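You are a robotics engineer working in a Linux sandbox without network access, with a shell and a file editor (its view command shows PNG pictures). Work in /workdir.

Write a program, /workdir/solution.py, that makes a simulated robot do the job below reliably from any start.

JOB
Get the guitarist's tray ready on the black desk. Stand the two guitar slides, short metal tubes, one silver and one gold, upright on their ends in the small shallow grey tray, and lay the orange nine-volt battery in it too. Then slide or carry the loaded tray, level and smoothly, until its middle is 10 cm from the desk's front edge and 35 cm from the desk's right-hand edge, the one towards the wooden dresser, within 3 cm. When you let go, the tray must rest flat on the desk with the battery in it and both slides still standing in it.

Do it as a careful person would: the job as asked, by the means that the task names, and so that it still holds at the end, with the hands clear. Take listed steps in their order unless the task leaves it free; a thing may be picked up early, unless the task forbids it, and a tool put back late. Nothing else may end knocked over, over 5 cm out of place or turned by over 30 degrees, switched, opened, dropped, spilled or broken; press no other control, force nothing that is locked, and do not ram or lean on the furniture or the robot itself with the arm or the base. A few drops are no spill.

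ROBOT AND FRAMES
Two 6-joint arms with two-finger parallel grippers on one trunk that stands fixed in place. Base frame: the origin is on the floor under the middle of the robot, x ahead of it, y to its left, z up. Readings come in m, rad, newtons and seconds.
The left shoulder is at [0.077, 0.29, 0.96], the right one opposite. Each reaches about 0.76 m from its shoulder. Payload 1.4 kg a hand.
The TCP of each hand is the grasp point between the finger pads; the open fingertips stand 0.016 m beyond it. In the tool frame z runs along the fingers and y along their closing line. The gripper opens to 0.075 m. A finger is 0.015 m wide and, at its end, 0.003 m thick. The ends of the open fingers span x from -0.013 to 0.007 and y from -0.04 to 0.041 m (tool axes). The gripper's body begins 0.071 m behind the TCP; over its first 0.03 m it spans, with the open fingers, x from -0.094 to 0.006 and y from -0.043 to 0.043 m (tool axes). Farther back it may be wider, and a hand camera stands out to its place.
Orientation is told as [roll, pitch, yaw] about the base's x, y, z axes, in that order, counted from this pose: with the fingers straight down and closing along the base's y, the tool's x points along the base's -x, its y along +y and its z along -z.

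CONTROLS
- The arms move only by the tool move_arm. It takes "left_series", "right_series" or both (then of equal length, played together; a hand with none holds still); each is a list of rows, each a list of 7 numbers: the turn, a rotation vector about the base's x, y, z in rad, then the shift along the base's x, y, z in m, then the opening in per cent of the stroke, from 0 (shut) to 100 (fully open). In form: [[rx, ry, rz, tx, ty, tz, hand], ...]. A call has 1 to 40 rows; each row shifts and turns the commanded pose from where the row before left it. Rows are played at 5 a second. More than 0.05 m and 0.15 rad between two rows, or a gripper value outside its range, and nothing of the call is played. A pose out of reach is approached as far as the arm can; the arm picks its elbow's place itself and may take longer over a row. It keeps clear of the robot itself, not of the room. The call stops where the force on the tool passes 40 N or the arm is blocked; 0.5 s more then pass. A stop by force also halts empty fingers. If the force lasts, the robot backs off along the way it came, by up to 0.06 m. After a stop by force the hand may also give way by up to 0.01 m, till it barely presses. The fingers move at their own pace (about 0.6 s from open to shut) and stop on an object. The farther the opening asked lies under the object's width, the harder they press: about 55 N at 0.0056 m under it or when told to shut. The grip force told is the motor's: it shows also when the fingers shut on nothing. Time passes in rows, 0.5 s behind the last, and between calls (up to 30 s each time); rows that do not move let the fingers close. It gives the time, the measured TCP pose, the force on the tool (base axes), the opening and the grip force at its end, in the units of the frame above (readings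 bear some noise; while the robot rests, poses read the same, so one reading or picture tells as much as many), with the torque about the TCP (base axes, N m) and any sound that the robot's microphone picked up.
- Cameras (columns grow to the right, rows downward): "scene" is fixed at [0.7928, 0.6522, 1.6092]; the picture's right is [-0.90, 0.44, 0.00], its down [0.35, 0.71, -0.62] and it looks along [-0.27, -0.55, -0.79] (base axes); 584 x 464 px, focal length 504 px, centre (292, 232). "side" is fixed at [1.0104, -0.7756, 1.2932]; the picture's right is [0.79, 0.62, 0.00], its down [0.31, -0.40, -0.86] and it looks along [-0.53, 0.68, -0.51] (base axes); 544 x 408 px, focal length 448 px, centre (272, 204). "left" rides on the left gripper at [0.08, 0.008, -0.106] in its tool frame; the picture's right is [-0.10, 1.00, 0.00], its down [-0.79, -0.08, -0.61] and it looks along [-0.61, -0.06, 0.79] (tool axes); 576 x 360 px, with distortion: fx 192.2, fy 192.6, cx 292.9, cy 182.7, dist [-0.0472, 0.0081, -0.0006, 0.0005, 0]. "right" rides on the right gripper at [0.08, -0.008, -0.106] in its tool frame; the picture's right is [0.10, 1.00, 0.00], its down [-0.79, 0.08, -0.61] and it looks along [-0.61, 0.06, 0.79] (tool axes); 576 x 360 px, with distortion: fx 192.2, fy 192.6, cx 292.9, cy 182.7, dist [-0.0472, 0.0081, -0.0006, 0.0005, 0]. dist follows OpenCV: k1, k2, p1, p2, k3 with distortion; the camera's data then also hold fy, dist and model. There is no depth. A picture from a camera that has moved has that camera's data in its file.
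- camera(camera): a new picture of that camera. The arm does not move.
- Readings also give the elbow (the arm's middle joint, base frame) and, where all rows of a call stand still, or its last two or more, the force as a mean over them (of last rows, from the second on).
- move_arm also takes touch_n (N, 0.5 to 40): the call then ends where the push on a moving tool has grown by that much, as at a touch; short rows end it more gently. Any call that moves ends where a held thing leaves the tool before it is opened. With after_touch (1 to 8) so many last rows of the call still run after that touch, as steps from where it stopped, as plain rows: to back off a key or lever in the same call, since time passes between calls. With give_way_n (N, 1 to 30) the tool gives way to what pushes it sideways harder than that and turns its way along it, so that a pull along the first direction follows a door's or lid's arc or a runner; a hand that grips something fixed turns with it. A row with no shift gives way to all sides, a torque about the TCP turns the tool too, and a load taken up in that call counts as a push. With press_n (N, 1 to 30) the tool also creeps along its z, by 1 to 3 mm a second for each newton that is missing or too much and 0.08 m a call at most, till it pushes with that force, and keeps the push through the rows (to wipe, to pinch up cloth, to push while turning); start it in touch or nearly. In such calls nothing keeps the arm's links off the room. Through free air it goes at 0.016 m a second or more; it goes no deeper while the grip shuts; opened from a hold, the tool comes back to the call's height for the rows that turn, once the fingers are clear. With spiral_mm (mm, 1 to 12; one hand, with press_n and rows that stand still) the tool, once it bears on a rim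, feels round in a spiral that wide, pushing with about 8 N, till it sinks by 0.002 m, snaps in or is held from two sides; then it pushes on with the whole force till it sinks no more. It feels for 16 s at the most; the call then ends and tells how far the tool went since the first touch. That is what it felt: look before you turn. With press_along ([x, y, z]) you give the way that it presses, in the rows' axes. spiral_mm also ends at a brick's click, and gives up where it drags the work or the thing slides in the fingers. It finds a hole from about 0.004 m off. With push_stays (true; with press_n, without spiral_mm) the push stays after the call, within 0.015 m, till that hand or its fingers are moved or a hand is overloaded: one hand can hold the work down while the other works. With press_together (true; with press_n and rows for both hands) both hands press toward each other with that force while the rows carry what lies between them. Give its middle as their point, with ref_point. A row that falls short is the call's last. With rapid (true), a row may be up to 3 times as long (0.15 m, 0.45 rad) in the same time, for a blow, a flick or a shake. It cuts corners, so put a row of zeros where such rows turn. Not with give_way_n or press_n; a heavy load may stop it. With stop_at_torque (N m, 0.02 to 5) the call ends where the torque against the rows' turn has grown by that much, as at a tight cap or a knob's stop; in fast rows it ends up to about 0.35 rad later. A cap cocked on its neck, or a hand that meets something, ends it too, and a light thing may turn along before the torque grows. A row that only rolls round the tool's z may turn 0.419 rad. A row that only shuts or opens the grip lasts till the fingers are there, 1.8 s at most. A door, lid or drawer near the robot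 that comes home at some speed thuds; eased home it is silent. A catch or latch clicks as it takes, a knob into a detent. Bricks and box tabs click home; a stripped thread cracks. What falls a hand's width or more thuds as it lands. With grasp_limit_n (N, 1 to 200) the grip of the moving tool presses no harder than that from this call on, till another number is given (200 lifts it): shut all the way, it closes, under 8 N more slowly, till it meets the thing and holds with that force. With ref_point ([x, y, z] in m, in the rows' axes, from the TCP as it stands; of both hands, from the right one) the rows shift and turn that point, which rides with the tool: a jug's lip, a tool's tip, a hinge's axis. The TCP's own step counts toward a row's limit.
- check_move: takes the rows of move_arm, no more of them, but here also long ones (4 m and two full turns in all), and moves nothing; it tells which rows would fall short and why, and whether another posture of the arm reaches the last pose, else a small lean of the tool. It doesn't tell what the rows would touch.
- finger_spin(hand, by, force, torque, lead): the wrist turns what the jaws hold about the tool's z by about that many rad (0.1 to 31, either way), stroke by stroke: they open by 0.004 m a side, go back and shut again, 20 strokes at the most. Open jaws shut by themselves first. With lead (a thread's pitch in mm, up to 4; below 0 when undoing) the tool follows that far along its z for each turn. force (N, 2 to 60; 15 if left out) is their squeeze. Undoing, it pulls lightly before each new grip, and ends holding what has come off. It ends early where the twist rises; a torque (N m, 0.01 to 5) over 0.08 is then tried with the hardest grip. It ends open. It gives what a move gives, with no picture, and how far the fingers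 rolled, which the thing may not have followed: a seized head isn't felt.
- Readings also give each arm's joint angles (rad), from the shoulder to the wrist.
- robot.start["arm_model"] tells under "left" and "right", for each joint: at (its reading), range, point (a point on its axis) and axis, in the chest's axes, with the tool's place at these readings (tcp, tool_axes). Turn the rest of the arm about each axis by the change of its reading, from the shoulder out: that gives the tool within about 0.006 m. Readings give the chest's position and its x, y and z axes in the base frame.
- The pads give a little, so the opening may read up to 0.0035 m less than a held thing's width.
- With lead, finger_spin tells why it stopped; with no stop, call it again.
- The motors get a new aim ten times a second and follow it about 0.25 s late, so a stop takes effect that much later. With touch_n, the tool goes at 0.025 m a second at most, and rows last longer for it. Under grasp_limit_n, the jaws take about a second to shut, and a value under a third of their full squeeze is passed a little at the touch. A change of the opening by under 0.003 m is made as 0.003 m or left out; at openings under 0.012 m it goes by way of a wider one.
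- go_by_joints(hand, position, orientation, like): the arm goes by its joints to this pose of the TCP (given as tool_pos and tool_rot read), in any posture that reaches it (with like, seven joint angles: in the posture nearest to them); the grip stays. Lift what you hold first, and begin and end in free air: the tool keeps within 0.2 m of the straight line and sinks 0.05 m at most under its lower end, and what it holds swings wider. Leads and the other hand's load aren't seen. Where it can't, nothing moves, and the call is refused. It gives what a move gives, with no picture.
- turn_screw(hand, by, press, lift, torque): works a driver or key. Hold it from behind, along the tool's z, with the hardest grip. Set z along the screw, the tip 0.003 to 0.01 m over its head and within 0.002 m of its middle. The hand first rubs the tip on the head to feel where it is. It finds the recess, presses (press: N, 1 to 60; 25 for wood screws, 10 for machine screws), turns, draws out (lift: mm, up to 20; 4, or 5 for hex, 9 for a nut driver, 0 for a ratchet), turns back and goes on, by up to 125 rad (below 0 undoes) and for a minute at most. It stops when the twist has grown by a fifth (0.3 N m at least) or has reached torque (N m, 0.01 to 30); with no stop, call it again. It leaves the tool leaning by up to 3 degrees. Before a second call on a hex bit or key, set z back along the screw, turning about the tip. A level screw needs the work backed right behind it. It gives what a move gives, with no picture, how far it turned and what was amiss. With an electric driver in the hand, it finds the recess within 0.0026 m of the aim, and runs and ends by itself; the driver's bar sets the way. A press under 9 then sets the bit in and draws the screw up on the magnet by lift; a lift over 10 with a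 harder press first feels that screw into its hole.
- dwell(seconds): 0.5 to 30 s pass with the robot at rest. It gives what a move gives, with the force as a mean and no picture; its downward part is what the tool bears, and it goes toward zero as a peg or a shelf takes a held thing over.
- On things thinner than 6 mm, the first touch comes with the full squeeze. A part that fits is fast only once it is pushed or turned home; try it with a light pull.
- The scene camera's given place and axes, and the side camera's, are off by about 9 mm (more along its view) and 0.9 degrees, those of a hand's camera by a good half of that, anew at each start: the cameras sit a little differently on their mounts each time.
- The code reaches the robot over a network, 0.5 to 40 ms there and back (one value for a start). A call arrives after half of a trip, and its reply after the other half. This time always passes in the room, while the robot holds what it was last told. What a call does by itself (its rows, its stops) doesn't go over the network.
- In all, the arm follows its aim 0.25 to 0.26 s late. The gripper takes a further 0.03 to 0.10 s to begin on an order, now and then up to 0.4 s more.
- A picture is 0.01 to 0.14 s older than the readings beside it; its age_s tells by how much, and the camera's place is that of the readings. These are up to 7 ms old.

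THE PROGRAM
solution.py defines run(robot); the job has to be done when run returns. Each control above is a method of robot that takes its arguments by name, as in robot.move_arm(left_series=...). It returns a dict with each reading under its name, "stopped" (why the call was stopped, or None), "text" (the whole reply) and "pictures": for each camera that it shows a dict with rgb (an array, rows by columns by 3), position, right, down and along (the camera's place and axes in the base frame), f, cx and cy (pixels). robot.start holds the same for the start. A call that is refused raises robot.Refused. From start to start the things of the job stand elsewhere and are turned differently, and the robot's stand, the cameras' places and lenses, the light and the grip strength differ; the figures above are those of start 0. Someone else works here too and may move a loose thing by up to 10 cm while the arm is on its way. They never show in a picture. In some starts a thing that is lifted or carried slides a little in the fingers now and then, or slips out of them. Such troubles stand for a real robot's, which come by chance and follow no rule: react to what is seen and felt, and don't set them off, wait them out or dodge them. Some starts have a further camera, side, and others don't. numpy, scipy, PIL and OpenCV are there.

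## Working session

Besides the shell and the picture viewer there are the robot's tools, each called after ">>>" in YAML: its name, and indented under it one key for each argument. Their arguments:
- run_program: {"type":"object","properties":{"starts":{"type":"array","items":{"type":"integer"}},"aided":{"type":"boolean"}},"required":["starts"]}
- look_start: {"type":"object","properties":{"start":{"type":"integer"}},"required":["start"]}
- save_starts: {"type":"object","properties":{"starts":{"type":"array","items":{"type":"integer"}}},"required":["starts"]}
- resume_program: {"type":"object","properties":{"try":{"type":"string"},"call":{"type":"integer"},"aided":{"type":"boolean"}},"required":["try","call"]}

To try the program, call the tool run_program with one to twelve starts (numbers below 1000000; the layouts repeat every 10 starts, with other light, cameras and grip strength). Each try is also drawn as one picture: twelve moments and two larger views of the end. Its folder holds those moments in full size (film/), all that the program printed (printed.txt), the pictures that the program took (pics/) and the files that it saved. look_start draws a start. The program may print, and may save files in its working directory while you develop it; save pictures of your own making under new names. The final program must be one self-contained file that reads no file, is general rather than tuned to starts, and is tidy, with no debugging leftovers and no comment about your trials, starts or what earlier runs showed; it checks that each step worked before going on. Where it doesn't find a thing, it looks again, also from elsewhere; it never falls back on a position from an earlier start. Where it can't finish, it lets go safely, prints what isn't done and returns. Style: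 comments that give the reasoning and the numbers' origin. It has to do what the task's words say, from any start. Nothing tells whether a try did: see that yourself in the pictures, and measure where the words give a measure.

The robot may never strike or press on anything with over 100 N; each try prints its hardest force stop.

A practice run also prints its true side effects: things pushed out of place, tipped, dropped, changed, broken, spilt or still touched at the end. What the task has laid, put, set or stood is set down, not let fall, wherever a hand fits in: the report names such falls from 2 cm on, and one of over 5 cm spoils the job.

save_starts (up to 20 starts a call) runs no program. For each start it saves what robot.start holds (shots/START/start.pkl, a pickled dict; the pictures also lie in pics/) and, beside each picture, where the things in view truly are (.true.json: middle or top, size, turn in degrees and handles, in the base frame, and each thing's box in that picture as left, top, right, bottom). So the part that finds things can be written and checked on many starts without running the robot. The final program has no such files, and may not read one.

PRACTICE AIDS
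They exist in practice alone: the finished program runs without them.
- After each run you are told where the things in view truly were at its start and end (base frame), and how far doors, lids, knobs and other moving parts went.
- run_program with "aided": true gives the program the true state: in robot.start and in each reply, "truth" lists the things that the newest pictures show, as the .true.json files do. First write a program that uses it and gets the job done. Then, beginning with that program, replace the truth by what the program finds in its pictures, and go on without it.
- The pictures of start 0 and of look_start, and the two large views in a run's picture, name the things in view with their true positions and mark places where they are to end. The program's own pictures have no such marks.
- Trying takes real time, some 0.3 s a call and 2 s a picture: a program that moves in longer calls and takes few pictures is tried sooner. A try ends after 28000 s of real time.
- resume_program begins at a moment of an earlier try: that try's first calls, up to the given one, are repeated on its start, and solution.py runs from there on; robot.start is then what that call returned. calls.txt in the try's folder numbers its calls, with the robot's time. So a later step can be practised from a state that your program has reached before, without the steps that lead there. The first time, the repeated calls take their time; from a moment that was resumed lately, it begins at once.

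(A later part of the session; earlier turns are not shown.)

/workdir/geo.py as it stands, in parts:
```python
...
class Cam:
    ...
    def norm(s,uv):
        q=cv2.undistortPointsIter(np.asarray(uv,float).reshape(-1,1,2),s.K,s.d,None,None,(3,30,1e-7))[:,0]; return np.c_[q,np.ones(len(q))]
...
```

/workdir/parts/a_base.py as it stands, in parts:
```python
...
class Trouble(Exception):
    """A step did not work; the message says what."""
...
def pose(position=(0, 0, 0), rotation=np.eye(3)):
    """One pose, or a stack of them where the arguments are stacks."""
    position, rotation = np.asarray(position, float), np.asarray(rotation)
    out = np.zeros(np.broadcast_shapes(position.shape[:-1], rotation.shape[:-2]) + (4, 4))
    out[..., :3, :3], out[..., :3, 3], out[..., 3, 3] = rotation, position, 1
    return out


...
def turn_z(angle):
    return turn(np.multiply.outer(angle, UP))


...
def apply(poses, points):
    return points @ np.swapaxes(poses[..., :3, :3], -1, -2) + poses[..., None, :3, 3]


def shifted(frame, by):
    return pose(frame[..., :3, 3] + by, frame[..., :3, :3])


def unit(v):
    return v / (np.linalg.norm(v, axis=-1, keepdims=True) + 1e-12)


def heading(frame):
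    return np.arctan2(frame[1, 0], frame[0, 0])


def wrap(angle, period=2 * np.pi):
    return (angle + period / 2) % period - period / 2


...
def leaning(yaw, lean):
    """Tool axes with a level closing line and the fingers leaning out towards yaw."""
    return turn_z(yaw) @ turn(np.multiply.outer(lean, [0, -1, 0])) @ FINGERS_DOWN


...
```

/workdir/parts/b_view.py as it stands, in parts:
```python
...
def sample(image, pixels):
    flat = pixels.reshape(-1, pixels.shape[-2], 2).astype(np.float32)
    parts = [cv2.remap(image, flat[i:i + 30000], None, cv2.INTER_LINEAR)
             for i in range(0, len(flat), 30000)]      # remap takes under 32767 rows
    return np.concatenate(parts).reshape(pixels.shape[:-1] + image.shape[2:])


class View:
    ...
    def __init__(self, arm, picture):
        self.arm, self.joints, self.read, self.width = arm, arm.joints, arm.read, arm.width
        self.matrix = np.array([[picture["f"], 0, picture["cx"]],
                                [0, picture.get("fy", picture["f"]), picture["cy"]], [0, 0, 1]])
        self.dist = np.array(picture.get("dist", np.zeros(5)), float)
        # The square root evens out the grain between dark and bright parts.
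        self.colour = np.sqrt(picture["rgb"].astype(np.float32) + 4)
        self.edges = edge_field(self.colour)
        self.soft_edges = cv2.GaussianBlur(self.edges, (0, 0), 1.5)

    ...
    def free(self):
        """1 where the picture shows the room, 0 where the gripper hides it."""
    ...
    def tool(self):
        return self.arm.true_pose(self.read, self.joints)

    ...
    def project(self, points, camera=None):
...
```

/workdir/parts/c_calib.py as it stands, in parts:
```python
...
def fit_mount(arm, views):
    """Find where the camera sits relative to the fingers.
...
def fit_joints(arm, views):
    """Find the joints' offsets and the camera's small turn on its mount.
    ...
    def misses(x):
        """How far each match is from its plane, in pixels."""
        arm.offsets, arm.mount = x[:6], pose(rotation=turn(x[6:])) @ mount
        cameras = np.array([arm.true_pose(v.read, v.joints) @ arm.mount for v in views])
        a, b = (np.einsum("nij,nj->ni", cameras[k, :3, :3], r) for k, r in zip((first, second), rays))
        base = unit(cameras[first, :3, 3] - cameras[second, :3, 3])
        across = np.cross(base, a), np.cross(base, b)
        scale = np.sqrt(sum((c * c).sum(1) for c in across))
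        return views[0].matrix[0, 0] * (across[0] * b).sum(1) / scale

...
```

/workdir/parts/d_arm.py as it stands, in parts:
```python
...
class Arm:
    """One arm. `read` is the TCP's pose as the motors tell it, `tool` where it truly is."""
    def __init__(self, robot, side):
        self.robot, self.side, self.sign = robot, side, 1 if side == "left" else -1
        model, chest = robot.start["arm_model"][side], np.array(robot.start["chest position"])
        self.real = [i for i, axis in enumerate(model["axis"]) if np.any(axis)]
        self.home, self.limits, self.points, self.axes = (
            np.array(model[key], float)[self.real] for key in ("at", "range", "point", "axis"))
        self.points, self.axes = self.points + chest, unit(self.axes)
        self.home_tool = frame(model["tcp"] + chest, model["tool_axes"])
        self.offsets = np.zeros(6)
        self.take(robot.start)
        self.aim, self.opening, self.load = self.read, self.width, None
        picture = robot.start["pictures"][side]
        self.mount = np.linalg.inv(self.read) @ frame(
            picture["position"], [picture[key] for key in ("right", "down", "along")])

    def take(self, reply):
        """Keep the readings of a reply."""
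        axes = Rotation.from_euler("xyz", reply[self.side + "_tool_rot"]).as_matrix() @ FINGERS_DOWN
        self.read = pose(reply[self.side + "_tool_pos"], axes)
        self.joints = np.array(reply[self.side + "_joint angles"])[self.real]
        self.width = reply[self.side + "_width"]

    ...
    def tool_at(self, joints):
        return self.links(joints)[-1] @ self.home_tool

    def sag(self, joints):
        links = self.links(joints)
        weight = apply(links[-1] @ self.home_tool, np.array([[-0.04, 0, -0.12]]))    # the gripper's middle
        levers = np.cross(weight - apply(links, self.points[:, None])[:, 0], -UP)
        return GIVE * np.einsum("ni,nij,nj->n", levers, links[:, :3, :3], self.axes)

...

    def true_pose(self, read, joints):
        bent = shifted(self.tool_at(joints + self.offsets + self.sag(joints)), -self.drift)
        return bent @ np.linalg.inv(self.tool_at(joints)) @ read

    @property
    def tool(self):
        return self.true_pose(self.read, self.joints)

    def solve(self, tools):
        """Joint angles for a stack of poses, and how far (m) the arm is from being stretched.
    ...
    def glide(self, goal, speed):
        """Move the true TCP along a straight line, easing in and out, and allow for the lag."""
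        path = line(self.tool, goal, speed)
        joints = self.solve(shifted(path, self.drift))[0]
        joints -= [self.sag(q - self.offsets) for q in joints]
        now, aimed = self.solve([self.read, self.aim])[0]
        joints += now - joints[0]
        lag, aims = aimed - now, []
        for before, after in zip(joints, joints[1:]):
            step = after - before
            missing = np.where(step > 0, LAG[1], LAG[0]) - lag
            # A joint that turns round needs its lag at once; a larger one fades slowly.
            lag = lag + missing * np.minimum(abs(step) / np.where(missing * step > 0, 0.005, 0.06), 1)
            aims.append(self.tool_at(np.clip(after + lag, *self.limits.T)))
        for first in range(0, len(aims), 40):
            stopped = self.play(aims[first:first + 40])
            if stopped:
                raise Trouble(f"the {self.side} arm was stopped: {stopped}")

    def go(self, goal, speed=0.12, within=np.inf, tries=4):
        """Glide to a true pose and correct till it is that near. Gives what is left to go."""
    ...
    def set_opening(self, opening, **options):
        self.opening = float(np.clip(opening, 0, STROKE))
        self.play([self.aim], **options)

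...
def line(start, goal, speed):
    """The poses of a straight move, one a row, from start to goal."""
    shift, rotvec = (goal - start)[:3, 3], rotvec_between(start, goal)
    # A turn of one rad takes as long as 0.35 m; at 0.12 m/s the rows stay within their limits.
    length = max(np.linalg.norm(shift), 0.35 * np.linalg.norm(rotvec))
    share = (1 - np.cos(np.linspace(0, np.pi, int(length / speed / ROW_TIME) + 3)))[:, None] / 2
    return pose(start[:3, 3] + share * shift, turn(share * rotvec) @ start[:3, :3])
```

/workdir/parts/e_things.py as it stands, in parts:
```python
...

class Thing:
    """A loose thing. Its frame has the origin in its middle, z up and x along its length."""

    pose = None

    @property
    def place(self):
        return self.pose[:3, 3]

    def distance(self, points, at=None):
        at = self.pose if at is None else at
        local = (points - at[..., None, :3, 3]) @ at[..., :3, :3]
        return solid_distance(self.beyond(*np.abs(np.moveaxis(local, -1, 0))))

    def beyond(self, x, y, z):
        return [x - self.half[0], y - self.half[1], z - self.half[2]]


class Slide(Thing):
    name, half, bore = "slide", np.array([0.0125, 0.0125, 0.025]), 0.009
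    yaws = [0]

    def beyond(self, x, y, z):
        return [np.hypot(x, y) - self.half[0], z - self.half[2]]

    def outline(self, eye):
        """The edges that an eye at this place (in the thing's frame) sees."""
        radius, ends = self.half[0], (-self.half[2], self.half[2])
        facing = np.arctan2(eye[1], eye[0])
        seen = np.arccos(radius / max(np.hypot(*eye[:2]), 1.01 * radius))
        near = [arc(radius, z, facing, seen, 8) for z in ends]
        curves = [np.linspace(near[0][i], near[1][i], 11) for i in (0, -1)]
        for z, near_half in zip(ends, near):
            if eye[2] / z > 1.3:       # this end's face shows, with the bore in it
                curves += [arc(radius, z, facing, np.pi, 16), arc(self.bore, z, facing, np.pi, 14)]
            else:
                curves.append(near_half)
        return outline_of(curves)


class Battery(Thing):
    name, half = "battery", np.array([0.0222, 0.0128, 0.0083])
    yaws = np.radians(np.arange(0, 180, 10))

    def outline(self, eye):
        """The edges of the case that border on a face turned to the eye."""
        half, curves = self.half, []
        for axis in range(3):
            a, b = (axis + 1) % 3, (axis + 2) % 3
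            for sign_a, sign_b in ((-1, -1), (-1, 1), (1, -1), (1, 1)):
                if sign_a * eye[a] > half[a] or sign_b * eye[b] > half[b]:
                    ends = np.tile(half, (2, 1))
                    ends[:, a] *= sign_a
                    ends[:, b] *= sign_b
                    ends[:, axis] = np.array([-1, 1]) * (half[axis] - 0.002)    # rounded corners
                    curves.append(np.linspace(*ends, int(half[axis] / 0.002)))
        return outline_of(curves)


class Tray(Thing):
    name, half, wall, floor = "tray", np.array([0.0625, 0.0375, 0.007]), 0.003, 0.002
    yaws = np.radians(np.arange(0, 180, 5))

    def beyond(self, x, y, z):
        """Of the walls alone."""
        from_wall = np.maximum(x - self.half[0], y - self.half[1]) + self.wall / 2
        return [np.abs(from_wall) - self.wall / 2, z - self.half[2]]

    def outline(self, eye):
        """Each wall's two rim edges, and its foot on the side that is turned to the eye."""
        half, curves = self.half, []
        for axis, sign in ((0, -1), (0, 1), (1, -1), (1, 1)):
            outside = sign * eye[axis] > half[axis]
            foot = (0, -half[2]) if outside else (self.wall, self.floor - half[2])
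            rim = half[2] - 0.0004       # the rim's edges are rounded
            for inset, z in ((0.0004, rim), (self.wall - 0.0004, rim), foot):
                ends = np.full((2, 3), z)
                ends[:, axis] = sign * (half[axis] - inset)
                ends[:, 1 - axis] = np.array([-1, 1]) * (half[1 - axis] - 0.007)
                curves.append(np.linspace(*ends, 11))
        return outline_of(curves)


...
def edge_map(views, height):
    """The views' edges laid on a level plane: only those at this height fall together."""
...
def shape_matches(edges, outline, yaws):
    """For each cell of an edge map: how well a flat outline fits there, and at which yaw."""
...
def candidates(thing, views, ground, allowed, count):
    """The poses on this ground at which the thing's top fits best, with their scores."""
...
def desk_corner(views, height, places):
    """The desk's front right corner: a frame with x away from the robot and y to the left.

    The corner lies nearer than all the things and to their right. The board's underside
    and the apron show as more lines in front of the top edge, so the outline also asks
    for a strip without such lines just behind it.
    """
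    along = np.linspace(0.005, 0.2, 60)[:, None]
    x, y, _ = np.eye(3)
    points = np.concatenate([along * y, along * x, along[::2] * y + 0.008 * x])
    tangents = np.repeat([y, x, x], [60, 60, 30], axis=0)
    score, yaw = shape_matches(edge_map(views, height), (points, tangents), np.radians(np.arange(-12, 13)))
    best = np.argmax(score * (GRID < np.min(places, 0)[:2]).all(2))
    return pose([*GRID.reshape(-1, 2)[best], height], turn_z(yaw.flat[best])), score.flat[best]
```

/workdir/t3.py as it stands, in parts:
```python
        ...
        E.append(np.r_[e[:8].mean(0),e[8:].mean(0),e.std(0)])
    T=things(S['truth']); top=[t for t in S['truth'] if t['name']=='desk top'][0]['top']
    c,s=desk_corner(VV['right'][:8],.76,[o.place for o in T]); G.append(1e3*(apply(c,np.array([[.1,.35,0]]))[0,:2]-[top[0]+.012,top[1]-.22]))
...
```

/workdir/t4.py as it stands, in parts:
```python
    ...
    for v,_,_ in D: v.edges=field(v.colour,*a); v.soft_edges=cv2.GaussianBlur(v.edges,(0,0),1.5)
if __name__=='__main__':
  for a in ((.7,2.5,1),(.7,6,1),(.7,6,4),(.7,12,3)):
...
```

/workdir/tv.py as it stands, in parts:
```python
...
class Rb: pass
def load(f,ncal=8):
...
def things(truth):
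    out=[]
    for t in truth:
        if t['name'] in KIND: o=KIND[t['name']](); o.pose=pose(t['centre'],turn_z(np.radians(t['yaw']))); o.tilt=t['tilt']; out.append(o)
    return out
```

```bash
cd /workdir; python3 - <<'EOF'
s=open('/workdir/parts/d_arm.py').read()
s=s.replace('''        self.joints = np.array(reply[self.side + "_joint angles"])[self.real]
''','''        self.joints = self.solve([self.read])[0][0]      # steadier than the angles that are told
''')
s=s.replace('''    def true_pose(self, read, joints):
        bent = shifted(self.tool_at(joints + self.offsets + self.sag(joints)), -self.drift)
        return bent @ np.linalg.inv(self.tool_at(joints)) @ read
''','''    def true_pose(self, joints):
        return shifted(self.tool_at(joints + self.offsets + self.sag(joints)), -self.drift)
''').replace("self.true_pose(self.read, self.joints)","self.true_pose(self.joints)")
s=s.replace("self.real = [i","real = [i").replace("float)[self.real]","float)[real]")
s=s.replace('''        now, aimed = self.solve([self.read, self.aim])[0]
        joints += now - joints[0]
        lag, aims = aimed - now, []
''','''        joints += self.joints - joints[0]
        lag, aims = self.solve([self.aim])[0][0] - self.joints, []
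''')
open('/workdir/parts/d_arm.py','w').write(s)
s=open('/workdir/parts/b_view.py').read()
s=s.replace("self.arm.true_pose(self.read, self.joints)","self.arm.true_pose(self.joints)").replace("self.arm, self.joints, self.read, self.width = arm, arm.joints, arm.read, arm.width","self.arm, self.joints, self.width = arm, arm.joints, arm.width")
open('/workdir/parts/b_view.py','w').write(s)
s=open('/workdir/parts/c_calib.py').read()
s=s.replace("arm.true_pose(v.read, v.joints) @ arm.mount","arm.true_pose(view.joints) @ arm.mount").replace("@ arm.mount for v in views","@ arm.mount for view in views")
open('/workdir/parts/c_calib.py','w').write(s)

s=open('/workdir/parts/e_things.py').read()
s=s.replace('''    pose = None

''','''    pose, lost = None, True

''')
s=s.replace('''    def beyond(self, x, y, z):
        return [x - self.half[0], y - self.half[1], z - self.half[2]]
''','''    def beyond(self, x, y, z):
        return [x - self.half[0], y - self.half[1], z - self.half[2]]

    def level(self, z=None):
        """Its pose without the tilt that a fit may have left, and at this height if given."""
        return pose([*self.place[:2], self.place[2] if z is None else z], turn_z(heading(self.pose)))

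    @property
    def foot(self):
        """Points round its bottom edge."""
        points = self.outline(-UP)[0]
        return points[points[:, 2] < 0.001 - self.half[2]]
''')
s=s.replace('''    yaws = [0]

''','''    yaws = [0]
    twins = np.radians(np.arange(-180, 180, 6))       # turned by these it looks the same

    def holds(self, lean):
        """Ways to hold it: (the tool's pose in its frame, its width between the fingers).

        Held above its middle it hangs straight, and the fingertips stay over the tray's rim.
        """
        return [(pose(0.010 * UP, leaning(0.0, lean)) @ pose(-0.004 * UP), 2 * self.half[0])]

''')
s=s.replace('''    yaws = np.radians(np.arange(0, 180, 10))

''','''    yaws, twins = np.radians(np.arange(0, 180, 10)), np.array([0, np.pi])

    def holds(self, lean):
        """Across its width or its length, with the fingertips 4 mm above its underside."""
        return [(by_fingertips(0.004 - self.half[2], yaw, lean), width)
                for yaw, width in ((0.0, 0.026), (np.pi / 2, 0.048))]

''')
s=s.replace('''class Thing:''','''def by_fingertips(height, yaw, lean):
    """A tool pose with the fingers' ends on the z axis and their lowest corner at this height."""
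    return pose((height + 0.008 * np.cos(lean) + 0.007 * np.sin(lean)) * UP, leaning(yaw, lean)) @ pose(-0.008 * UP)


class Thing:''')
s=s.replace("0.007]), 0.003, 0.002","0.007]), 0.0026, 0.0025")
a=s.index("    along = np.linspace(0.005, 0.2, 60)"); b=s.index("    score, yaw = shape_matches(edge_map(views, height), (points")
s=s[:a]+'''    along = np.linspace(0.006, 0.16, 60)[:, None]
    x, y, _ = np.eye(3)
    points = np.concatenate([along * x, along[::2] * y, along[::4] * y + 0.008 * x, -along[:30:2] * y])
    tangents = np.repeat([x, y, x, x], [60, 30, 15, 15], axis=0)
'''+s[b:]
s=s.replace("for a strip without such lines just behind it.","for no such lines just behind it, nor beyond the corner (by tangents across them).")
open('/workdir/parts/e_things.py','w').write(s)
EOF
cat > parts/f_plan.py <<'EOF'


# ---------------------------------------------------------------- planning

GAP = 0.005            # between an open finger and what it lets go of
ENOUGH = 0.008         # clearance beyond this is no better: the eye and the arm err by 2 to 3 mm
CARRY = 0.022          # a load travels this high: over the tray's rim, yet with little way to fall
# The arms reach the desk only with the fingers leaning out. Past 48 degrees the camera gets too low.
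LEANS = np.radians(np.arange(8, 49, 5))
TURNS = np.radians(np.arange(-180, 180, 6))

# A ball of 2 cm radius round the hand camera (tool frame).
CAMERA = np.array([0.085, 0, -0.112]) + 0.02 * unit(np.argwhere(np.ones((3, 3, 3))) - 1.0)


def gripper_points(width):
    """Points on the fingers, on the underside of the body and on the camera (tool frame)."""
    z = np.array([0.016, 0.010, 0.004, -0.003, -0.010, -0.018, -0.027, -0.036, -0.046, -0.058, -0.071])
    # A finger is a wedge with a straight, thick edge on the camera's side and a thin, slanting one.
    thick = np.interp(-z, [-0.010, 0.005, 0.046], [0.004, 0.006, 0.021])
    far = -0.013 - 0.93 * (0.016 - z)
    finger = np.concatenate([np.c_[0.007 + (far - 0.007) * share, width / 2 + thick * out, z]
                             for share, out in ((0, 0), (0, 1), (0.3, 0.85), (0.65, 0.6), (1, 0.5))])
    body = [(0.009, y, z) for y in np.linspace(-0.052, 0.052, 8) for z in (-0.055, -0.075, -0.1)]
    return np.concatenate([finger, finger * [1, -1, 1], body, CAMERA])


def above(tool):
    """The pose straight over a grip, with the fingertips clear of a standing slide's top."""
    return shifted(tool, 0.042 * UP)


def hover(tool):
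    """The pose from which the hand travels: higher still, and drawn back to stay in reach."""
    back = unit(tool[..., :3, 0] * [1, 1, 0])
    return shifted(tool, 0.1 * UP + 0.045 * back)


class Planner:
    """Rates poses of the hand by their clearance (m), less a little for awkward postures."""

    def __init__(self, desk, tray, things):
        self.desk, self.tray, self.things = desk, tray, things

    def clearance(self, tools, width, obstacles):
        points = apply(tools, gripper_points(width))
        camera = apply(np.linalg.inv(self.desk), points[:, -len(CAMERA):])
        gaps = [np.maximum(camera[..., 2], -camera[..., 0])] + [o.distance(points) for o in obstacles]
        return np.min([gap.min(1) for gap in gaps], 0)

    def rate(self, arm, tools, width, obstacles, limit=ENOUGH):
        """limit is a clearance that the pose cannot exceed anyway. Out of reach rates -1."""
        reach = np.min([arm.reach(t) for t in (tools, above(tools), hover(tools))], 0)
        limit = np.broadcast_to(limit, len(tools))
        # Within 12 mm of full stretch the elbow swings wildly for small moves.
        good = (reach > 0.012) & (limit > 0)
        score = np.full(len(tools), -1.0)
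        if good.any():
            wrist = arm.solve(tools[good])[0][:, 4] - np.pi / 2
            score[good] = (np.minimum(self.clearance(tools[good], width, obstacles), limit[good])
                           - 0.1 * np.maximum(0.03 - reach[good], 0) - 0.003 * wrist ** 2)
        return score

    def others(self, thing):
        return [other for other in self.things if other is not thing]

    def pick(self, arm, thing, hold, width):
        """The best way to take the thing with this hold: (score, tool pose)."""
        tools = thing.level() @ pose(rotation=turn_z(thing.twins)) @ hold
        score = self.rate(arm, tools, width + 2 * GAP, self.others(thing))
        return score.max(), tools[score.argmax()]

    def put(self, arm, thing, hold, width):
        """The best place in the tray for a thing held so: (score, its pose in the tray's frame).

        The slides go to the right end, the first one to the back, so that later things do
        not pass over them. The left end keeps room for a finger, as the tray is taken there.
        """
        tray = self.tray
        x, y = np.meshgrid(np.arange(-0.042, 0.043, 0.003), np.arange(-0.018, 0.019, 0.003))
        spots = np.c_[x.ravel(), y.ravel(), np.full(x.size, tray.floor - tray.half[2] + thing.half[2])]
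        turns = self.usable_turns(arm, tray.level(), hold)
        goals = pose(spots[:, None], turn_z(turns)).reshape(-1, 4, 4)
        foot = apply(goals, thing.foot)
        inside = tray.half[:2] - tray.wall
        gaps = [inside[0] + foot[..., 0], inside[0] - 0.007 - foot[..., 0], inside[1] - abs(foot[..., 1])]
        gaps += [other.distance(apply(tray.level(), foot + 0.005 * UP))
                 for other in self.others(thing) if other is not tray]
        limit = np.min([gap.min(1) for gap in gaps], 0).clip(None, ENOUGH)
        score = self.rate(arm, tray.level() @ goals @ hold, width + 2 * GAP, self.others(thing),
                          np.where(limit > 0.6 * limit.max(), limit, 0))
        if isinstance(thing, Slide):
            score -= 0.06 * (goals[:, 0, 3] + 0.04) + 0.02 * (goals[:, 1, 3] + 0.015)
        return score.max(), goals[score.argmax()]

    def usable_turns(self, arm, ground, hold):
        """The turns of a held thing at which the fingers point roughly away from the shoulder."""
        away = np.arctan2(*(ground[:2, 3] - arm.points[0, :2])[::-1])
        pointing = heading(ground @ hold) + np.pi + TURNS
        return TURNS[abs(wrap(pointing - away)) < np.radians(50)]

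    def park(self, arm, thing, hold, width, near):
        """A free place on the desk, as close to `near` as may be: (score, the thing's pose there)."""
        x, y = np.meshgrid(np.arange(0.05, 0.131, 0.02), np.arange(-0.4, 0.401, 0.02))
        along = apply(np.linalg.inv(self.desk), thing.place[None])[0, 1]
        spots = np.c_[x.ravel(), y.ravel() + along, np.full(x.size, thing.half[2])]
        goals = self.desk @ pose(spots[:, None], turn_z(TURNS[::2])).reshape(-1, 4, 4)
        foot = apply(goals, thing.foot + 0.005 * UP)
        limit = np.min([other.distance(foot).min(1) for other in self.others(thing)], 0) - 0.025
        limit[self.tray.covers(goals[:, :3, 3])] = 0
        score = self.rate(arm, goals @ hold, width + 2 * GAP, self.others(thing), limit.clip(None, ENOUGH))
        score -= 0.03 * np.linalg.norm(goals[:, :2, 3] - near[:2], axis=1)
        return score.max(), goals[score.argmax()]

    def transfer(self, arms, thing):
        """The arm, hold and width with which to fetch the thing, and the arm to pass it on to.

        A thing keeps upright only if the hand leans alike where it is taken and where it is put.
        """
        options = [(arm, hold, width, lean) for arm in arms for lean in LEANS for hold, width in thing.holds(lean)]
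        # Less lean gives a better view and more room under the hand.
        picks, puts = (np.array([step(arm, thing, hold, width)[0] - 0.004 * lean
                                 for arm, hold, width, lean in options]) for step in (self.pick, self.put))
        direct = np.minimum(picks, puts)
        putter = options[puts.argmax()][0]
        log("transfer", thing.name, "direct %.1f pick %.1f put %.1f" % (1e3 * direct.max(), 1e3 * picks.max(), 1e3 * puts.max()), putter.side)
        if direct.max() > min(0, puts.max() - 0.003):
            return *options[direct.argmax()][:3], None
        if min(picks.max(), puts.max()) < -0.005:
            raise Trouble(f"there is no room or reach to get the {thing.name} into the tray")
        parks = [min(pick, self.park(arm, thing, hold, width, putter.points[0])[0]) if pick > -0.005 else -1
                 for pick, (arm, hold, width, _) in zip(picks, options)]
        return *options[np.argmax(parks)][:3], putter

    def route(self, thing, hold, width, start, end):
        """Poses to pass through with a load: straight if that is clear, else round or over."""
        middle = line(start, end, 0.01)
        middle = middle[len(middle) // 2]
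        aside = np.cross(UP, unit((end - start)[:3, 3]))
        routes = [[end]] + [[shifted(middle, side * aside), end] for side in (0.03, -0.03, 0.06, -0.06)]
        for poses in routes:
            path = np.concatenate([line(a, b, 0.03) for a, b in zip([start, *poses], poses)])
            foot = apply(path @ np.linalg.inv(hold), thing.foot)
            gaps = np.min([self.clearance(path, width, self.others(thing))]
                          + [other.distance(foot).min(1) for other in self.others(thing)], 0)
            if gaps.min() > min(0.006, gaps[0] - 0.001, gaps[-1] - 0.001):
                return poses
        return [shifted(start, 0.04 * UP), shifted(end, 0.04 * UP), end]

    def pinch(self, arms, shift):
        """How to take the tray by a wall and move it by shift: (arm, hold, share of the way)."""
        tray, options = self.tray, []
        middle = tray.half - tray.wall / 2
        spots = ([(side * middle[0], along, np.pi / 2) for side in (-1, 1) for along in np.linspace(-0.016, 0.016, 5)]
                 + [(along, side * middle[1], 0) for side in (-1, 1) for along in np.linspace(-0.04, 0.04, 5)])
        # The fingertips end 4 mm over the floor, so they have 7 mm of the wall between them.
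        holds, leans = map(np.array, zip(*[
            (shifted(by_fingertips(tray.floor + 0.004 - tray.half[2], yaw + flip, lean), [x, y, 0]), lean)
            for x, y, yaw in spots for flip in (0, np.pi) for lean in LEANS]))
        tools, width = tray.level() @ holds, tray.wall + 2 * GAP
        # The wall between the fingers is GAP away by design, which is not to count against a pose.
        limit = (self.clearance(tools, width, [tray]) + ENOUGH - GAP).clip(None, ENOUGH)
        for arm in arms:
            first = self.rate(arm, tools, width, self.others(tray), limit)
            for share in (1, 0.7, 0.4):
                score = np.minimum(first, self.rate(arm, shifted(tools, share * shift), width, [])) - 0.002 * leans
                options.append((score.max() - 0.01 * (1 - share), arm, holds[score.argmax()], share))
        score, *best = max(options, key=lambda option: option[0])
        log("pinch", [(a.side, s, round(1e3 * v, 1)) for v, a, _, s in options])
        if score < -0.008:
            raise Trouble("there is no room or reach to take the tray")
        return best
EOF
python3 - <<'EOF'
s=open('/workdir/parts/e_things.py').read()
s=s.replace('''    def beyond(self, x, y, z):
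        """Of the walls alone."""''','''    def level(self, z=None):
        """Turned so that its x runs to the robot's left."""
        level = super().level(z)
        return level if level[1, 0] > 0 else level @ pose(rotation=turn_z(np.pi))

    def covers(self, points):
        return (abs(apply(np.linalg.inv(self.pose), points))[..., :2] < self.half[:2]).all(-1)

    def beyond(self, x, y, z):
        """Of the walls alone."""''')
open('/workdir/parts/e_things.py','w').write(s)
EOF
cat > t7.py <<'EOF'
from tv import *
import tv,json
tv.log=print if len(sys.argv)>2 else (lambda *a:None)
def world(n):
    S=pickle.load(open(f'shots/{n}/start.pkl','rb')); rb=Rb(); rb.start=S; arms=[Arm(rb,h) for h in('left','right')]
    tr={}
    for f in glob.glob(f'shots/{n}/**/*.true.json',recursive=True):
        j=json.load(open(f)); j=j if isinstance(j,list) else j.get('things',j)
        for t in j: tr[(t['name'],tuple(t.get('centre',t.get('top',()))))]=t
    tr=list(tr.values()); top=[t for t in tr if t['name']=='desk top'][0]['top']
    return arms,things(tr),pose([top[0]-.088,top[1]-.57,.76])
def desc(t): return '(%.3f %.3f) yaw %.0f lean %.0f'%(t[0,3],t[1,3],np.degrees(wrap(heading(t)+np.pi)),np.degrees(np.arccos(-t[2,2])))
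def sim(arms,T,desk):
    tray=[t for t in T if t.name=='tray'][0]; P=Planner(desk,tray,T); out=[]
    for k in range(8):
        todo=[t for t in T if t is not tray and not tray.covers(t.place[None])[0]]
        if not todo: break
        th=min(todo,key=lambda t:(t.name!='slide',np.linalg.norm(t.place-tray.place)))
        arm,hold,w,to=P.transfer(arms,th); s1,t1=P.pick(arm,th,hold,w)
        if to is None: s2,g=P.put(arm,th,hold,w); loc=g[:2,3]*1e3; g=tray.level()@g
        else: s2,g=P.park(arm,th,hold,w,to.points[0]); loc='RELAY'
        r=P.route(th,hold,w,shifted(t1,CARRY*UP),shifted(g@hold,CARRY*UP))
        print('  ',th.name,arm.side,'w%.0f'%(w*1e3),desc(t1),'%.1f'%(s1*1e3),'->',desc(g@hold),'%.1f'%(s2*1e3),loc,len(r)); th.pose=g
    goal=apply(desk,np.array([[.1,.35,0]]))[0]
    for k in range(3):
        sh=(goal-tray.place)*[1,1,0]
        if np.linalg.norm(sh)<.01: break
        arm,hold,share=P.pinch(arms,sh); t=tray.level()@hold; print('   pinch',arm.side,desc(t),hold[:2,3]*1e3,share,'clear %.1f'%(1e3*P.clearance(t[None],.0126,P.others(tray))[0]))
        for o in T: o.pose=shifted(o.pose,sh*share)
if __name__=='__main__':
  for n in eval(sys.argv[1]):
    t=time.time(); arms,T,desk=world(n); print(n,[(o.name[0],(o.place[:2]*1e3).round().astype(int).tolist()) for o in T])
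    try: sim(arms,T,desk)
    except Trouble as e: print('  TROUBLE',e)
    print('   %.0fs'%(time.time()-t))
EOF
python3 t7.py "range(5)" > tmp/a.txt 2>&1 & python3 t7.py "range(5,10)" > tmp/b.txt 2>&1; wait; cat tmp/a.txt tmp/b.txt
```

```text
0 [('s', [576, 49]), ('t', [563, -114]), ('s', [558, 172]), ('b', [559, 114])]
   slide right w25 (0.574 0.048) yaw 33 lean 43 8.0 -> (0.572 -0.154) yaw 18 lean 43 7.9 [-39. -12.] 1
   slide left w25 (0.555 0.173) yaw -17 lean 48 8.0 -> (0.549 -0.127) yaw -42 lean 48 6.0 [-15.  12.] 3
   battery left w26 (0.558 0.119) yaw -83 lean 43 6.5 -> (0.561 -0.085) yaw -18 lean 43 6.8 [27. -3.] 1
   pinch right (0.575 -0.053) yaw 0 lean 33 [ 61.2 -11.6] 1 clear 9.3
   3s
1 [('s', [507, 71]), ('t', [518, -138]), ('s', [503, 128]), ('b', [500, 299])]
   slide right w25 (0.505 0.070) yaw 38 lean 33 8.0 -> (0.528 -0.177) yaw 12 lean 33 7.9 [-39. -12.] 1
   slide left w25 (0.500 0.129) yaw -19 lean 43 8.0 -> (0.504 -0.148) yaw -48 lean 43 5.7 [-12.  12.] 1
   battery left w26 (0.496 0.296) yaw 35 lean 43 7.3 -> (0.510 -0.107) yaw -12 lean 43 5.6 [30.  3.] 1
   pinch right (0.524 -0.077) yaw 0 lean 18 [61.2 -5.5] 1 clear 7.5
   4s
2 [('s', [507, 50]), ('t', [513, -180]), ('s', [498, 122]), ('b', [473, 306])]
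   slide right w25 (0.506 0.049) yaw 41 lean 28 8.0 -> (0.523 -0.219) yaw 12 lean 28 7.9 [-39. -12.] 1
   slide right w25 (0.496 0.120) yaw 46 lean 33 6.3 -> (0.496 -0.200) yaw -30 lean 33 5.4 [-21.  15.] 1
   battery left w26 (0.472 0.311) yaw -81 lean 43 6.3 -> (0.506 -0.153) yaw -36 lean 43 7.4 [24.  3.] 1
   pinch right (0.519 -0.119) yaw 0 lean 13 [61.2 -6.2] 1 clear 10.2
   3s
3 [('s', [555, 94]), ('t', [555, -5]), ('s', [560, 214]), ('b', [541, 277])]
   slide left w25 (0.553 0.095) yaw -21 lean 38 8.0 -> (0.562 -0.043) yaw -36 lean 38 7.8 [-39.  -9.] 1
   slide left w25 (0.558 0.214) yaw -8 lean 33 8.0 -> (0.542 -0.015) yaw -48 lean 33 5.7 [-12.  12.] 1
   battery left w26 (0.538 0.275) yaw 34 lean 28 7.7 -> (0.545 0.026) yaw -18 lean 28 5.1 [30.  6.] 1
   pinch right (0.566 0.056) yaw 0 lean 43 [ 61.2 -10.5] 1 clear 8.0
   3s
4 [('s', [505, 93]), ('t', [508, -4]), ('s', [503, 160]), ('b', [487, 214])]
   slide left w25 (0.503 0.094) yaw -27 lean 28 8.0 -> (0.509 -0.042) yaw -36 lean 28 7.7 [-39.  -3.] 1
   slide left w25 (0.502 0.160) yaw -17 lean 23 8.0 -> (0.495 -0.012) yaw -60 lean 23 5.5 [-9. 12.] 1
   battery left w26 (0.482 0.215) yaw -6 lean 43 8.0 -> (0.506 0.028) yaw -18 lean 43 4.7 [30. -3.] 1
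   pinch right (0.472 -0.049) yaw 90 lean 43 [-45.5  36.2] 1 clear 9.4
   4s
5 [('s', [511, -9]), ('t', [495, -135]), ('s', [512, 99]), ('b', [501, 213])]
   slide right w25 (0.510 -0.010) yaw 33 lean 23 8.0 -> (0.506 -0.174) yaw 18 lean 23 7.9 [-39. -12.] 1
   slide left w25 (0.509 0.100) yaw -23 lean 43 8.0 -> (0.478 -0.154) yaw -42 lean 43 6.0 [-21.  15.] 1
   battery left w26 (0.497 0.214) yaw -19 lean 33 8.0 -> (0.488 -0.108) yaw -36 lean 33 7.7 [24.  3.] 1
   pinch right (0.501 -0.074) yaw 0 lean 13 [61.2 -6.2] 1 clear 10.2
   4s
6 [('s', [521, 82]), ('t', [511, -131]), ('s', [506, 157]), ('b', [443, 262])]
   slide right w25 (0.519 0.080) yaw 41 lean 38 8.0 -> (0.521 -0.171) yaw 18 lean 38 7.9 [-39. -12.] 1
   slide left w25 (0.503 0.158) yaw -15 lean 43 8.0 -> (0.494 -0.150) yaw -42 lean 43 6.0 [-21.  15.] 1
   battery left w26 (0.440 0.266) yaw -54 lean 33 7.3 -> (0.504 -0.104) yaw -36 lean 33 6.9 [24.  3.] 1
   pinch right (0.517 -0.070) yaw 0 lean 18 [61.2 -5.5] 1 clear 9.8
   4s
7 [('s', [502, -3]), ('t', [500, -184]), ('s', [495, 75]), ('b', [436, 310])]
   slide right w25 (0.501 -0.004) yaw 33 lean 23 8.0 -> (0.510 -0.223) yaw 12 lean 23 7.9 [-39. -12.] 1
   slide right w25 (0.494 0.074) yaw 43 lean 28 7.4 -> (0.483 -0.204) yaw -30 lean 28 5.6 [-21.  15.] 1
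   battery left w26 (0.434 0.315) yaw -68 lean 43 6.3 -> (0.493 -0.157) yaw -36 lean 43 7.8 [24.  3.] 1
   pinch right (0.507 -0.123) yaw 0 lean 8 [61.2 -6.9] 1 clear 10.4
   4s
8 [('s', [514, -3]), ('t', [525, -183]), ('s', [508, 90]), ('b', [444, 239])]
   slide right w25 (0.513 -0.004) yaw 36 lean 23 8.0 -> (0.535 -0.222) yaw 12 lean 23 7.9 [-39. -12.] 1
   slide right w25 (0.506 0.089) yaw 42 lean 33 7.7 -> (0.508 -0.203) yaw -30 lean 33 5.4 [-21.  15.] 1
   battery left w26 (0.439 0.241) yaw -24 lean 48 7.8 -> (0.524 -0.158) yaw -42 lean 48 8.0 [21. -3.] 1
   pinch right (0.508 -0.122) yaw 0 lean 8 [61.2 17.1] 1 clear 7.1
   4s
9 [('s', [500, 53]), ('t', [516, -131]), ('s', [505, 144]), ('b', [470, 252])]
   slide right w25 (0.499 0.052) yaw 40 lean 28 8.0 -> (0.526 -0.171) yaw 18 lean 28 7.9 [-39. -12.] 1
   slide left w25 (0.502 0.145) yaw -21 lean 43 8.0 -> (0.499 -0.150) yaw -42 lean 43 6.0 [-21.  15.] 1
   battery left w26 (0.467 0.248) yaw 49 lean 38 7.0 -> (0.515 -0.107) yaw -42 lean 38 8.0 [21. -3.] 1
   pinch right (0.498 -0.070) yaw 0 lean 13 [61.2 17.8] 1 clear 7.2
   4s
```

```bash
cd /workdir; cat > parts/g_job.py <<'EOF'


# ---------------------------------------------------------------- the job

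# Where the left hand looks from (x, y, z in m, yaw and lean in degrees); the right one mirrors
# them. They differ in place and in turn, which the calibration needs, and pass well over a desk.
LOOKOUTS = [(0.38, 0.14, 0.95, -15, 12), (0.42, 0.04, 0.94, -30, 30), (0.48, 0.02, 0.89, -20, 38),
            (0.47, 0.10, 0.90, 5, 28), (0.42, 0.16, 0.91, 20, 18), (0.46, 0.24, 0.90, 0, 22),
            (0.44, 0.30, 0.95, -20, 35), (0.43, 0.33, 0.92, 30, 20)]
REST = (0.34, 0.28, 0.97, 0, 12)
GOAL = np.array([0.10, 0.35, 0])       # from the desk's front edge and from its right one
# An outline on its thing has a support of 0.8 to 1.5; elsewhere it seldom gets over 0.55.
THERE, ABSENT = 0.72, 0.55
SLOW = 0.04                            # m/s among the things


def lookout(arm, x, y, z, yaw, lean):
    return pose([x, arm.sign * y, z], leaning(arm.sign * np.radians(yaw), np.radians(lean)))


class Job:
    def __init__(self, robot):
        self.arms = [Arm(robot, "left"), Arm(robot, "right")]
        self.tray, self.slides, self.battery = Tray(), [Slide(), Slide()], Battery()
        self.things = [self.tray, *self.slides, self.battery]
        self.desk = self.plan = self.busy = None

    # ------------------------------------------------------------ seeing

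    def survey(self):
        """Calibrate both hands, then find the desk and the things."""
        views = []
        self.arms[1].go(lookout(self.arms[1], *REST))
        for arm in self.arms:
            own = self.look_round(arm, LOOKOUTS)
            a = fit_mount(arm, own)
            b = fit_joints(arm, own)
            log("calib", arm.side, "%.2f" % a, b, np.degrees(arm.offsets).round(1))
            views += own
        # The tray's rim is sharpest in the edge map that lies at its true height.
        guess, _ = max((candidates(self.tray, views, ground, 1, 1)[0] for ground in np.arange(0.7, 0.81, 0.01)),
                       key=lambda found: found[1])
        height = fit(self.tray, views, guess, [], (0.005, 0.005, 0.005))[0][2, 3] - self.tray.half[2]
        self.desk, sharpness = desk_corner(views[len(LOOKOUTS):], height, [guess[:3, 3] - 0.03])
        log("desk", self.desk[:3, 3].round(3), np.degrees(heading(self.desk)).round(1), "%.2f" % sharpness)
        self.plan = Planner(self.desk, self.tray, self.things)
        for thing in self.things:
            self.find(thing, views)

    def look_round(self, arm, places):
        self.use(arm)
        views = []
        for place in places:
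            arm.go(lookout(arm, *place))
            views.append(arm.look())
        return views

    def known(self, but):
        return [thing for thing in self.things if thing is not but and not thing.lost]

    def ground(self, thing):
        """The height of the thing's middle if it rests where it was last seen."""
        return self.desk[2, 3] + thing.half[2] + self.tray.floor * self.in_tray(thing)

    def in_tray(self, thing):
        return thing is not self.tray and bool(self.tray.covers(thing.place[None])[0])

    def find(self, thing, views):
        """Search the desk's free front part in these views for a thing whose place is not known."""
        points = np.dstack([GRID, np.full(GRID.shape[:2], self.desk[2, 3] + 0.01)])
        x, y, _ = np.moveaxis(apply(np.linalg.inv(self.desk), points), -1, 0)
        allowed = (x > 0) & (x < 0.2) & (y > 0)
        for other in self.known(thing):
            if self.tray not in (thing, other):
                allowed &= other.distance(points) > 0.005
        thing.lost, best = True, THERE
        for guess, _ in candidates(thing, views, self.desk[2, 3], allowed, 5):
            clear = [view for view in views
                     if sample(view.free, view.project(apply(guess, thing.foot)[None])).mean() > 0.8]
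            nearest = sorted(clear or views, key=lambda view: np.linalg.norm((view.camera - guess)[:3, 3]))
            for view in nearest[:2]:
                at, support, share = fit(thing, [view], guess, self.known(thing))
                if support > best and share > 0.55:
                    thing.pose, thing.lost, best = at, False, support
        log("find", thing, "%.2f" % best, len(views))
        return not thing.lost

    def find_lost(self):
        """Look again from the lookouts for what is not where it was."""
        for arm in self.arms * 2:
            lost = [thing for thing in self.things if thing.lost]
            if lost:
                views = self.look_round(arm, LOOKOUTS[1::2])
                for thing in lost:
                    self.find(thing, views)
        for thing in self.things:
            if thing.lost:
                raise Trouble(f"the {thing.name} is not to be seen")

    def look(self, arm):
        """Take a picture and bring up to date the places of all things that it shows well."""
        view = arm.look()
        if arm.load:
            self.see_load(arm, view)
        for thing in self.things:
            if thing is arm.load:
                continue
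            if not thing.lost:
                if np.linalg.norm(thing.place - view.camera[:3, 3]) > 0.3:
                    continue
                at, support, share = fit(thing, [view], thing.level(self.ground(thing)), self.known(thing))
                if support > THERE and share > 0.35:
                    thing.pose = at
                log("see", thing, "%.2f %.2f" % (support, share))
                if support > ABSENT or share < 0.5:
                    continue
            self.find(thing, [view])

    def see_load(self, arm, view):
        """Measure how the thing sits in the fingers, for it may have slid."""
        thing = arm.load
        guess = view.tool @ np.linalg.inv(arm.hold)
        at, support, share = fit(thing, [view], guess, self.known(thing), (0.002, 0.002, 0.002))
        log("held", "%.2f %.2f" % (support, share), (1e3 * (at - guess)[:3, 3]).round(1))
        thing.pose = at if support > ABSENT else guess
        arm.hold = np.linalg.inv(thing.pose) @ view.tool
        log("see", thing)

    # ------------------------------------------------------------ handling

    def use(self, arm):
        """Only one hand is over the desk at a time."""
        if self.busy not in (None, arm):
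            self.busy.go(lookout(self.busy, *REST))
        self.busy = arm

    def close_in(self, arm, thing, aim):
        """Look and correct till the hand is at aim(), a pose that follows the thing as it is seen."""
        for looks in range(6):
            goal = aim()
            arm.go(goal, SLOW, 0.0015)
            self.look(arm)
            if thing.lost:
                raise Trouble(f"the {thing.name} is no longer where it was")
            off = np.linalg.norm((aim() - arm.tool)[:3, 3])
            log("close_in", "%.1f" % (1e3 * off), "arm", (1e3 * (goal - arm.tool)[:3, 3]).round(1))
            if off > 0.015:
                raise Trouble(f"the {thing.name} has moved")
            if off < 0.002 + 0.0005 * looks:
                return
        raise Trouble(f"the hand does not settle at the {thing.name}")

    def grip(self, arm, thing, hold, width, force):
        """Come down on the thing by stages, looking at each, and shut the fingers on it."""
        def aim():
            return thing.level() @ hold

        self.use(arm)
        room = self.plan.clearance(aim()[None], width + 4 * GAP, self.plan.others(thing))[0]
        arm.opening = min(width + GAP * (4 if room > ENOUGH and thing is not self.tray else 2), STROKE)
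        arm.go(hover(aim()))
        self.close_in(arm, thing, lambda: above(aim()))
        self.close_in(arm, thing, aim)
        arm.set_opening(0, grasp_limit_n=force)
        log("grip", thing, "width %.1f" % (1e3 * arm.width))
        if not -0.0045 < arm.width - width < 0.003:
            raise Trouble(f"the fingers did not get the {thing.name}")
        arm.load, arm.hold, arm.held_width = thing, hold, width

    def let_go(self, arm):
        """Open a little, so as not to push the neighbours, and leave straight upwards."""
        if arm.opening == 0:
            arm.set_opening(max(arm.width + 0.001, arm.held_width) + 2 * GAP)
        arm.load, low = None, arm.tool
        if low[2, 3] < self.desk[2, 3] + 0.1:
            arm.go(above(low), SLOW)
            arm.go(hover(low))

    def check_load(self, arm):
        if arm.width < arm.held_width - 0.006:
            raise Trouble(f"the {arm.load.name} has slipped from the fingers")

    def transfer(self, thing):
        """Bring a thing into the tray, or to where the other hand can do that."""
        arm, hold, width, next_arm = self.plan.transfer(self.arms, thing)
        tool = self.plan.pick(arm, thing, hold, width)[1]
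        if isinstance(thing, Slide):
            thing.pose = tool @ np.linalg.inv(hold)
        self.grip(arm, thing, np.linalg.inv(thing.level()) @ tool, width, 30)
        arm.go(shifted(arm.tool, CARRY * UP), SLOW, 0.004)
        self.check_load(arm)
        self.look(arm)
        if next_arm or not self.put_in_tray(arm, thing):
            goal = self.plan.park(arm, thing, arm.hold, width, next_arm.points[0] if next_arm else thing.place)[1]
            self.carry(arm, goal)
            self.lower(arm, goal)
        self.let_go(arm)
        self.look(arm)

    def carry(self, arm, goal):
        """Take the load to just over this pose of it."""
        end = shifted(goal @ arm.hold, CARRY * UP)
        for step in self.plan.route(arm.load, arm.hold, arm.held_width, arm.tool, end):
            arm.go(step, SLOW, 0.004)
            self.check_load(arm)

    def put_in_tray(self, arm, thing):
        """Set the load down in the tray; False if this hand cannot, as it holds it."""
        for _ in range(4):
            if self.tray.lost:
                return False
            score, spot = self.plan.put(arm, thing, arm.hold, arm.held_width)
            log("put", "%.1f" % (1e3 * score), (1e3 * spot[:2, 3]).round())
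            if score < -0.004:
                return False
            self.carry(arm, self.tray.level() @ spot)
            try:
                self.close_in(arm, self.tray, lambda: shifted(self.tray.level() @ spot @ arm.hold, 0.018 * UP))
            except Trouble as trouble:
                print(trouble)
                self.check_load(arm)
                continue
            if self.lower(arm, self.tray.level() @ spot):
                return True
        return False

    def lower(self, arm, goal):
        """Set the load down at this pose of it; False, and lifted again, if it is held up."""
        tool = goal @ arm.hold
        left = arm.go(shifted(tool, 0.003 * UP), 0.02, 0.002, 3)
        log("lower", (1e3 * left).round(1))
        if left[2] < -0.005:
            arm.go(shifted(arm.tool, 0.012 * UP), SLOW)
            return False
        # The soft arm presses with about 0.5 N for each millimetre that it is sent too far.
        left = arm.go(shifted(tool, -0.002 * UP), 0.01, 0.001, 2)
        arm.load.pose = arm.tool @ np.linalg.inv(arm.hold)
        log("lowered", (1e3 * left).round(1), arm.load)
        return True

    def to_go(self):
        return (apply(self.desk, GOAL[None])[0] - self.tray.place) * [1, 1, 0]

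    def move_tray(self):
        """Take the tray by a wall and slide it over the desk, in one slow, even move."""
        arm, hold, share = self.plan.pinch(self.arms, self.to_go())
        self.grip(arm, self.tray, hold, self.tray.wall, 15)
        contents = [np.linalg.inv(self.tray.pose) @ thing.pose for thing in self.things]
        hold = np.linalg.inv(self.tray.pose) @ arm.tool
        try:
            arm.go(shifted(arm.tool, share * self.to_go()), 0.03, 0.004, 2)
        finally:
            for thing, inside in zip(self.things, contents):
                thing.pose = arm.tool @ np.linalg.inv(hold) @ inside
        log("dragged", self.tray, "width %.1f" % (1e3 * arm.width))
        self.let_go(arm)
        self.look(arm)

    # ------------------------------------------------------------ the whole

    def undone(self):
        """What is still to be put into the tray, in order: the nearer slide first, so that its way is free."""
        slides = sorted(self.slides, key=lambda slide: np.linalg.norm(slide.place - self.tray.place))
        return [thing for thing in (*slides, self.battery) if not self.in_tray(thing)]

    def work(self):
        self.survey()
        for _ in range(14):
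            self.find_lost()
            try:
                if self.undone():
                    self.transfer(self.undone()[0])
                elif np.linalg.norm(self.to_go()) > 0.01:
                    self.move_tray()
                else:
                    return
            except Trouble as trouble:
                print(trouble)
                self.let_go(self.busy)
                self.look(self.busy)
        raise Trouble("too many attempts")


def run(robot):
    job = Job(robot)
    log(job)
    try:
        job.work()
        print("Done.")
    except Trouble as trouble:
        print("Not finished:", trouble)
    job.use(None)
EOF
python3 - <<'EOF'
s=open('/workdir/parts/d_arm.py').read()
s=s.replace("        self.aim, self.opening, self.load = self.read, self.width, None\n","        self.aim, self.opening = self.read, self.width\n        self.load, self.hold, self.held_width = None, None, 0      # hold: the tool's pose in the load's frame\n")
open('/workdir/parts/d_arm.py','w').write(s)
EOF
cat > devlog.py <<'EOF'


# ---- development wrapper (not part of the final program) ----
import pickle as _pickle, time as _time
_S = {'truth': [], 'clock': 0, 'n': 0}
_K = {'slide': 'guitar slide', 'tray': 'cell tray', 'battery': 'nine volt battery'}
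def _show(a):
    if isinstance(a, Thing):
        if a.pose is None: return a.name + ':none'
        s = '%s%s(%.0f %.0f %.0f|%.0f)' % (a.name, '?' * a.lost, *(1e3 * a.place), np.degrees(heading(a.pose)))
        T = [t for t in _S['truth'] or [] if t['name'] == _K[a.name]]
        if T:
            t = min(T, key=lambda t: np.linalg.norm(t['centre'] - a.place))
            s += ' err(%.0f %.0f %.0f) tilt %s' % (*(1e3 * (a.place - t['centre'])), t.get('tilt'))
        return s
    return str(a)
def log(*a):
    if len(a) == 1 and isinstance(a[0], Job): _S['job'] = a[0]; return
    print('[%d %.0fs]' % (_S['n'], _S['clock']), *map(_show, a))
class _Spy:
    def __init__(s, robot):
        s._r = robot; s.start = robot.start; s.Refused = robot.Refused; s.log = []
    def __getattr__(s, name):
        def call(**k):
            r = getattr(s._r, name)(**k); s.log.append((name, k, r)); _S['n'] += 1
            _S['clock'] = r.get('clock', _S['clock'])
            if r.get('truth'): _S['truth'] = r['truth']
            return r
        return call
_run = run
def run(robot):
    spy = _Spy(robot); t = _time.process_time()
    try:
        _run(spy)
    finally:
        print('cpu', round(_time.process_time() - t, 1))
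        _pickle.dump((dict(robot.start), spy.log), open('log.pkl', 'wb'))
        _pickle.dump({a.side: (a.mount, a.offsets) for a in _S['job'].arms}, open('cal.pkl', 'wb'))
EOF
cat > build.sh <<'EOF'
#!/bin/bash
# dev build: parts + devlog ; "final": strips log( lines
cd /workdir
if [ "$1" = final ]; then cat parts/*.py | grep -v '^\s*log(' > solution.py; else cat parts/*.py devlog.py > solution.py; fi
python3 -m py_compile solution.py && wc -l solution.py
EOF
chmod +x build.sh; ./build.sh
```

```text
1146 solution.py
```

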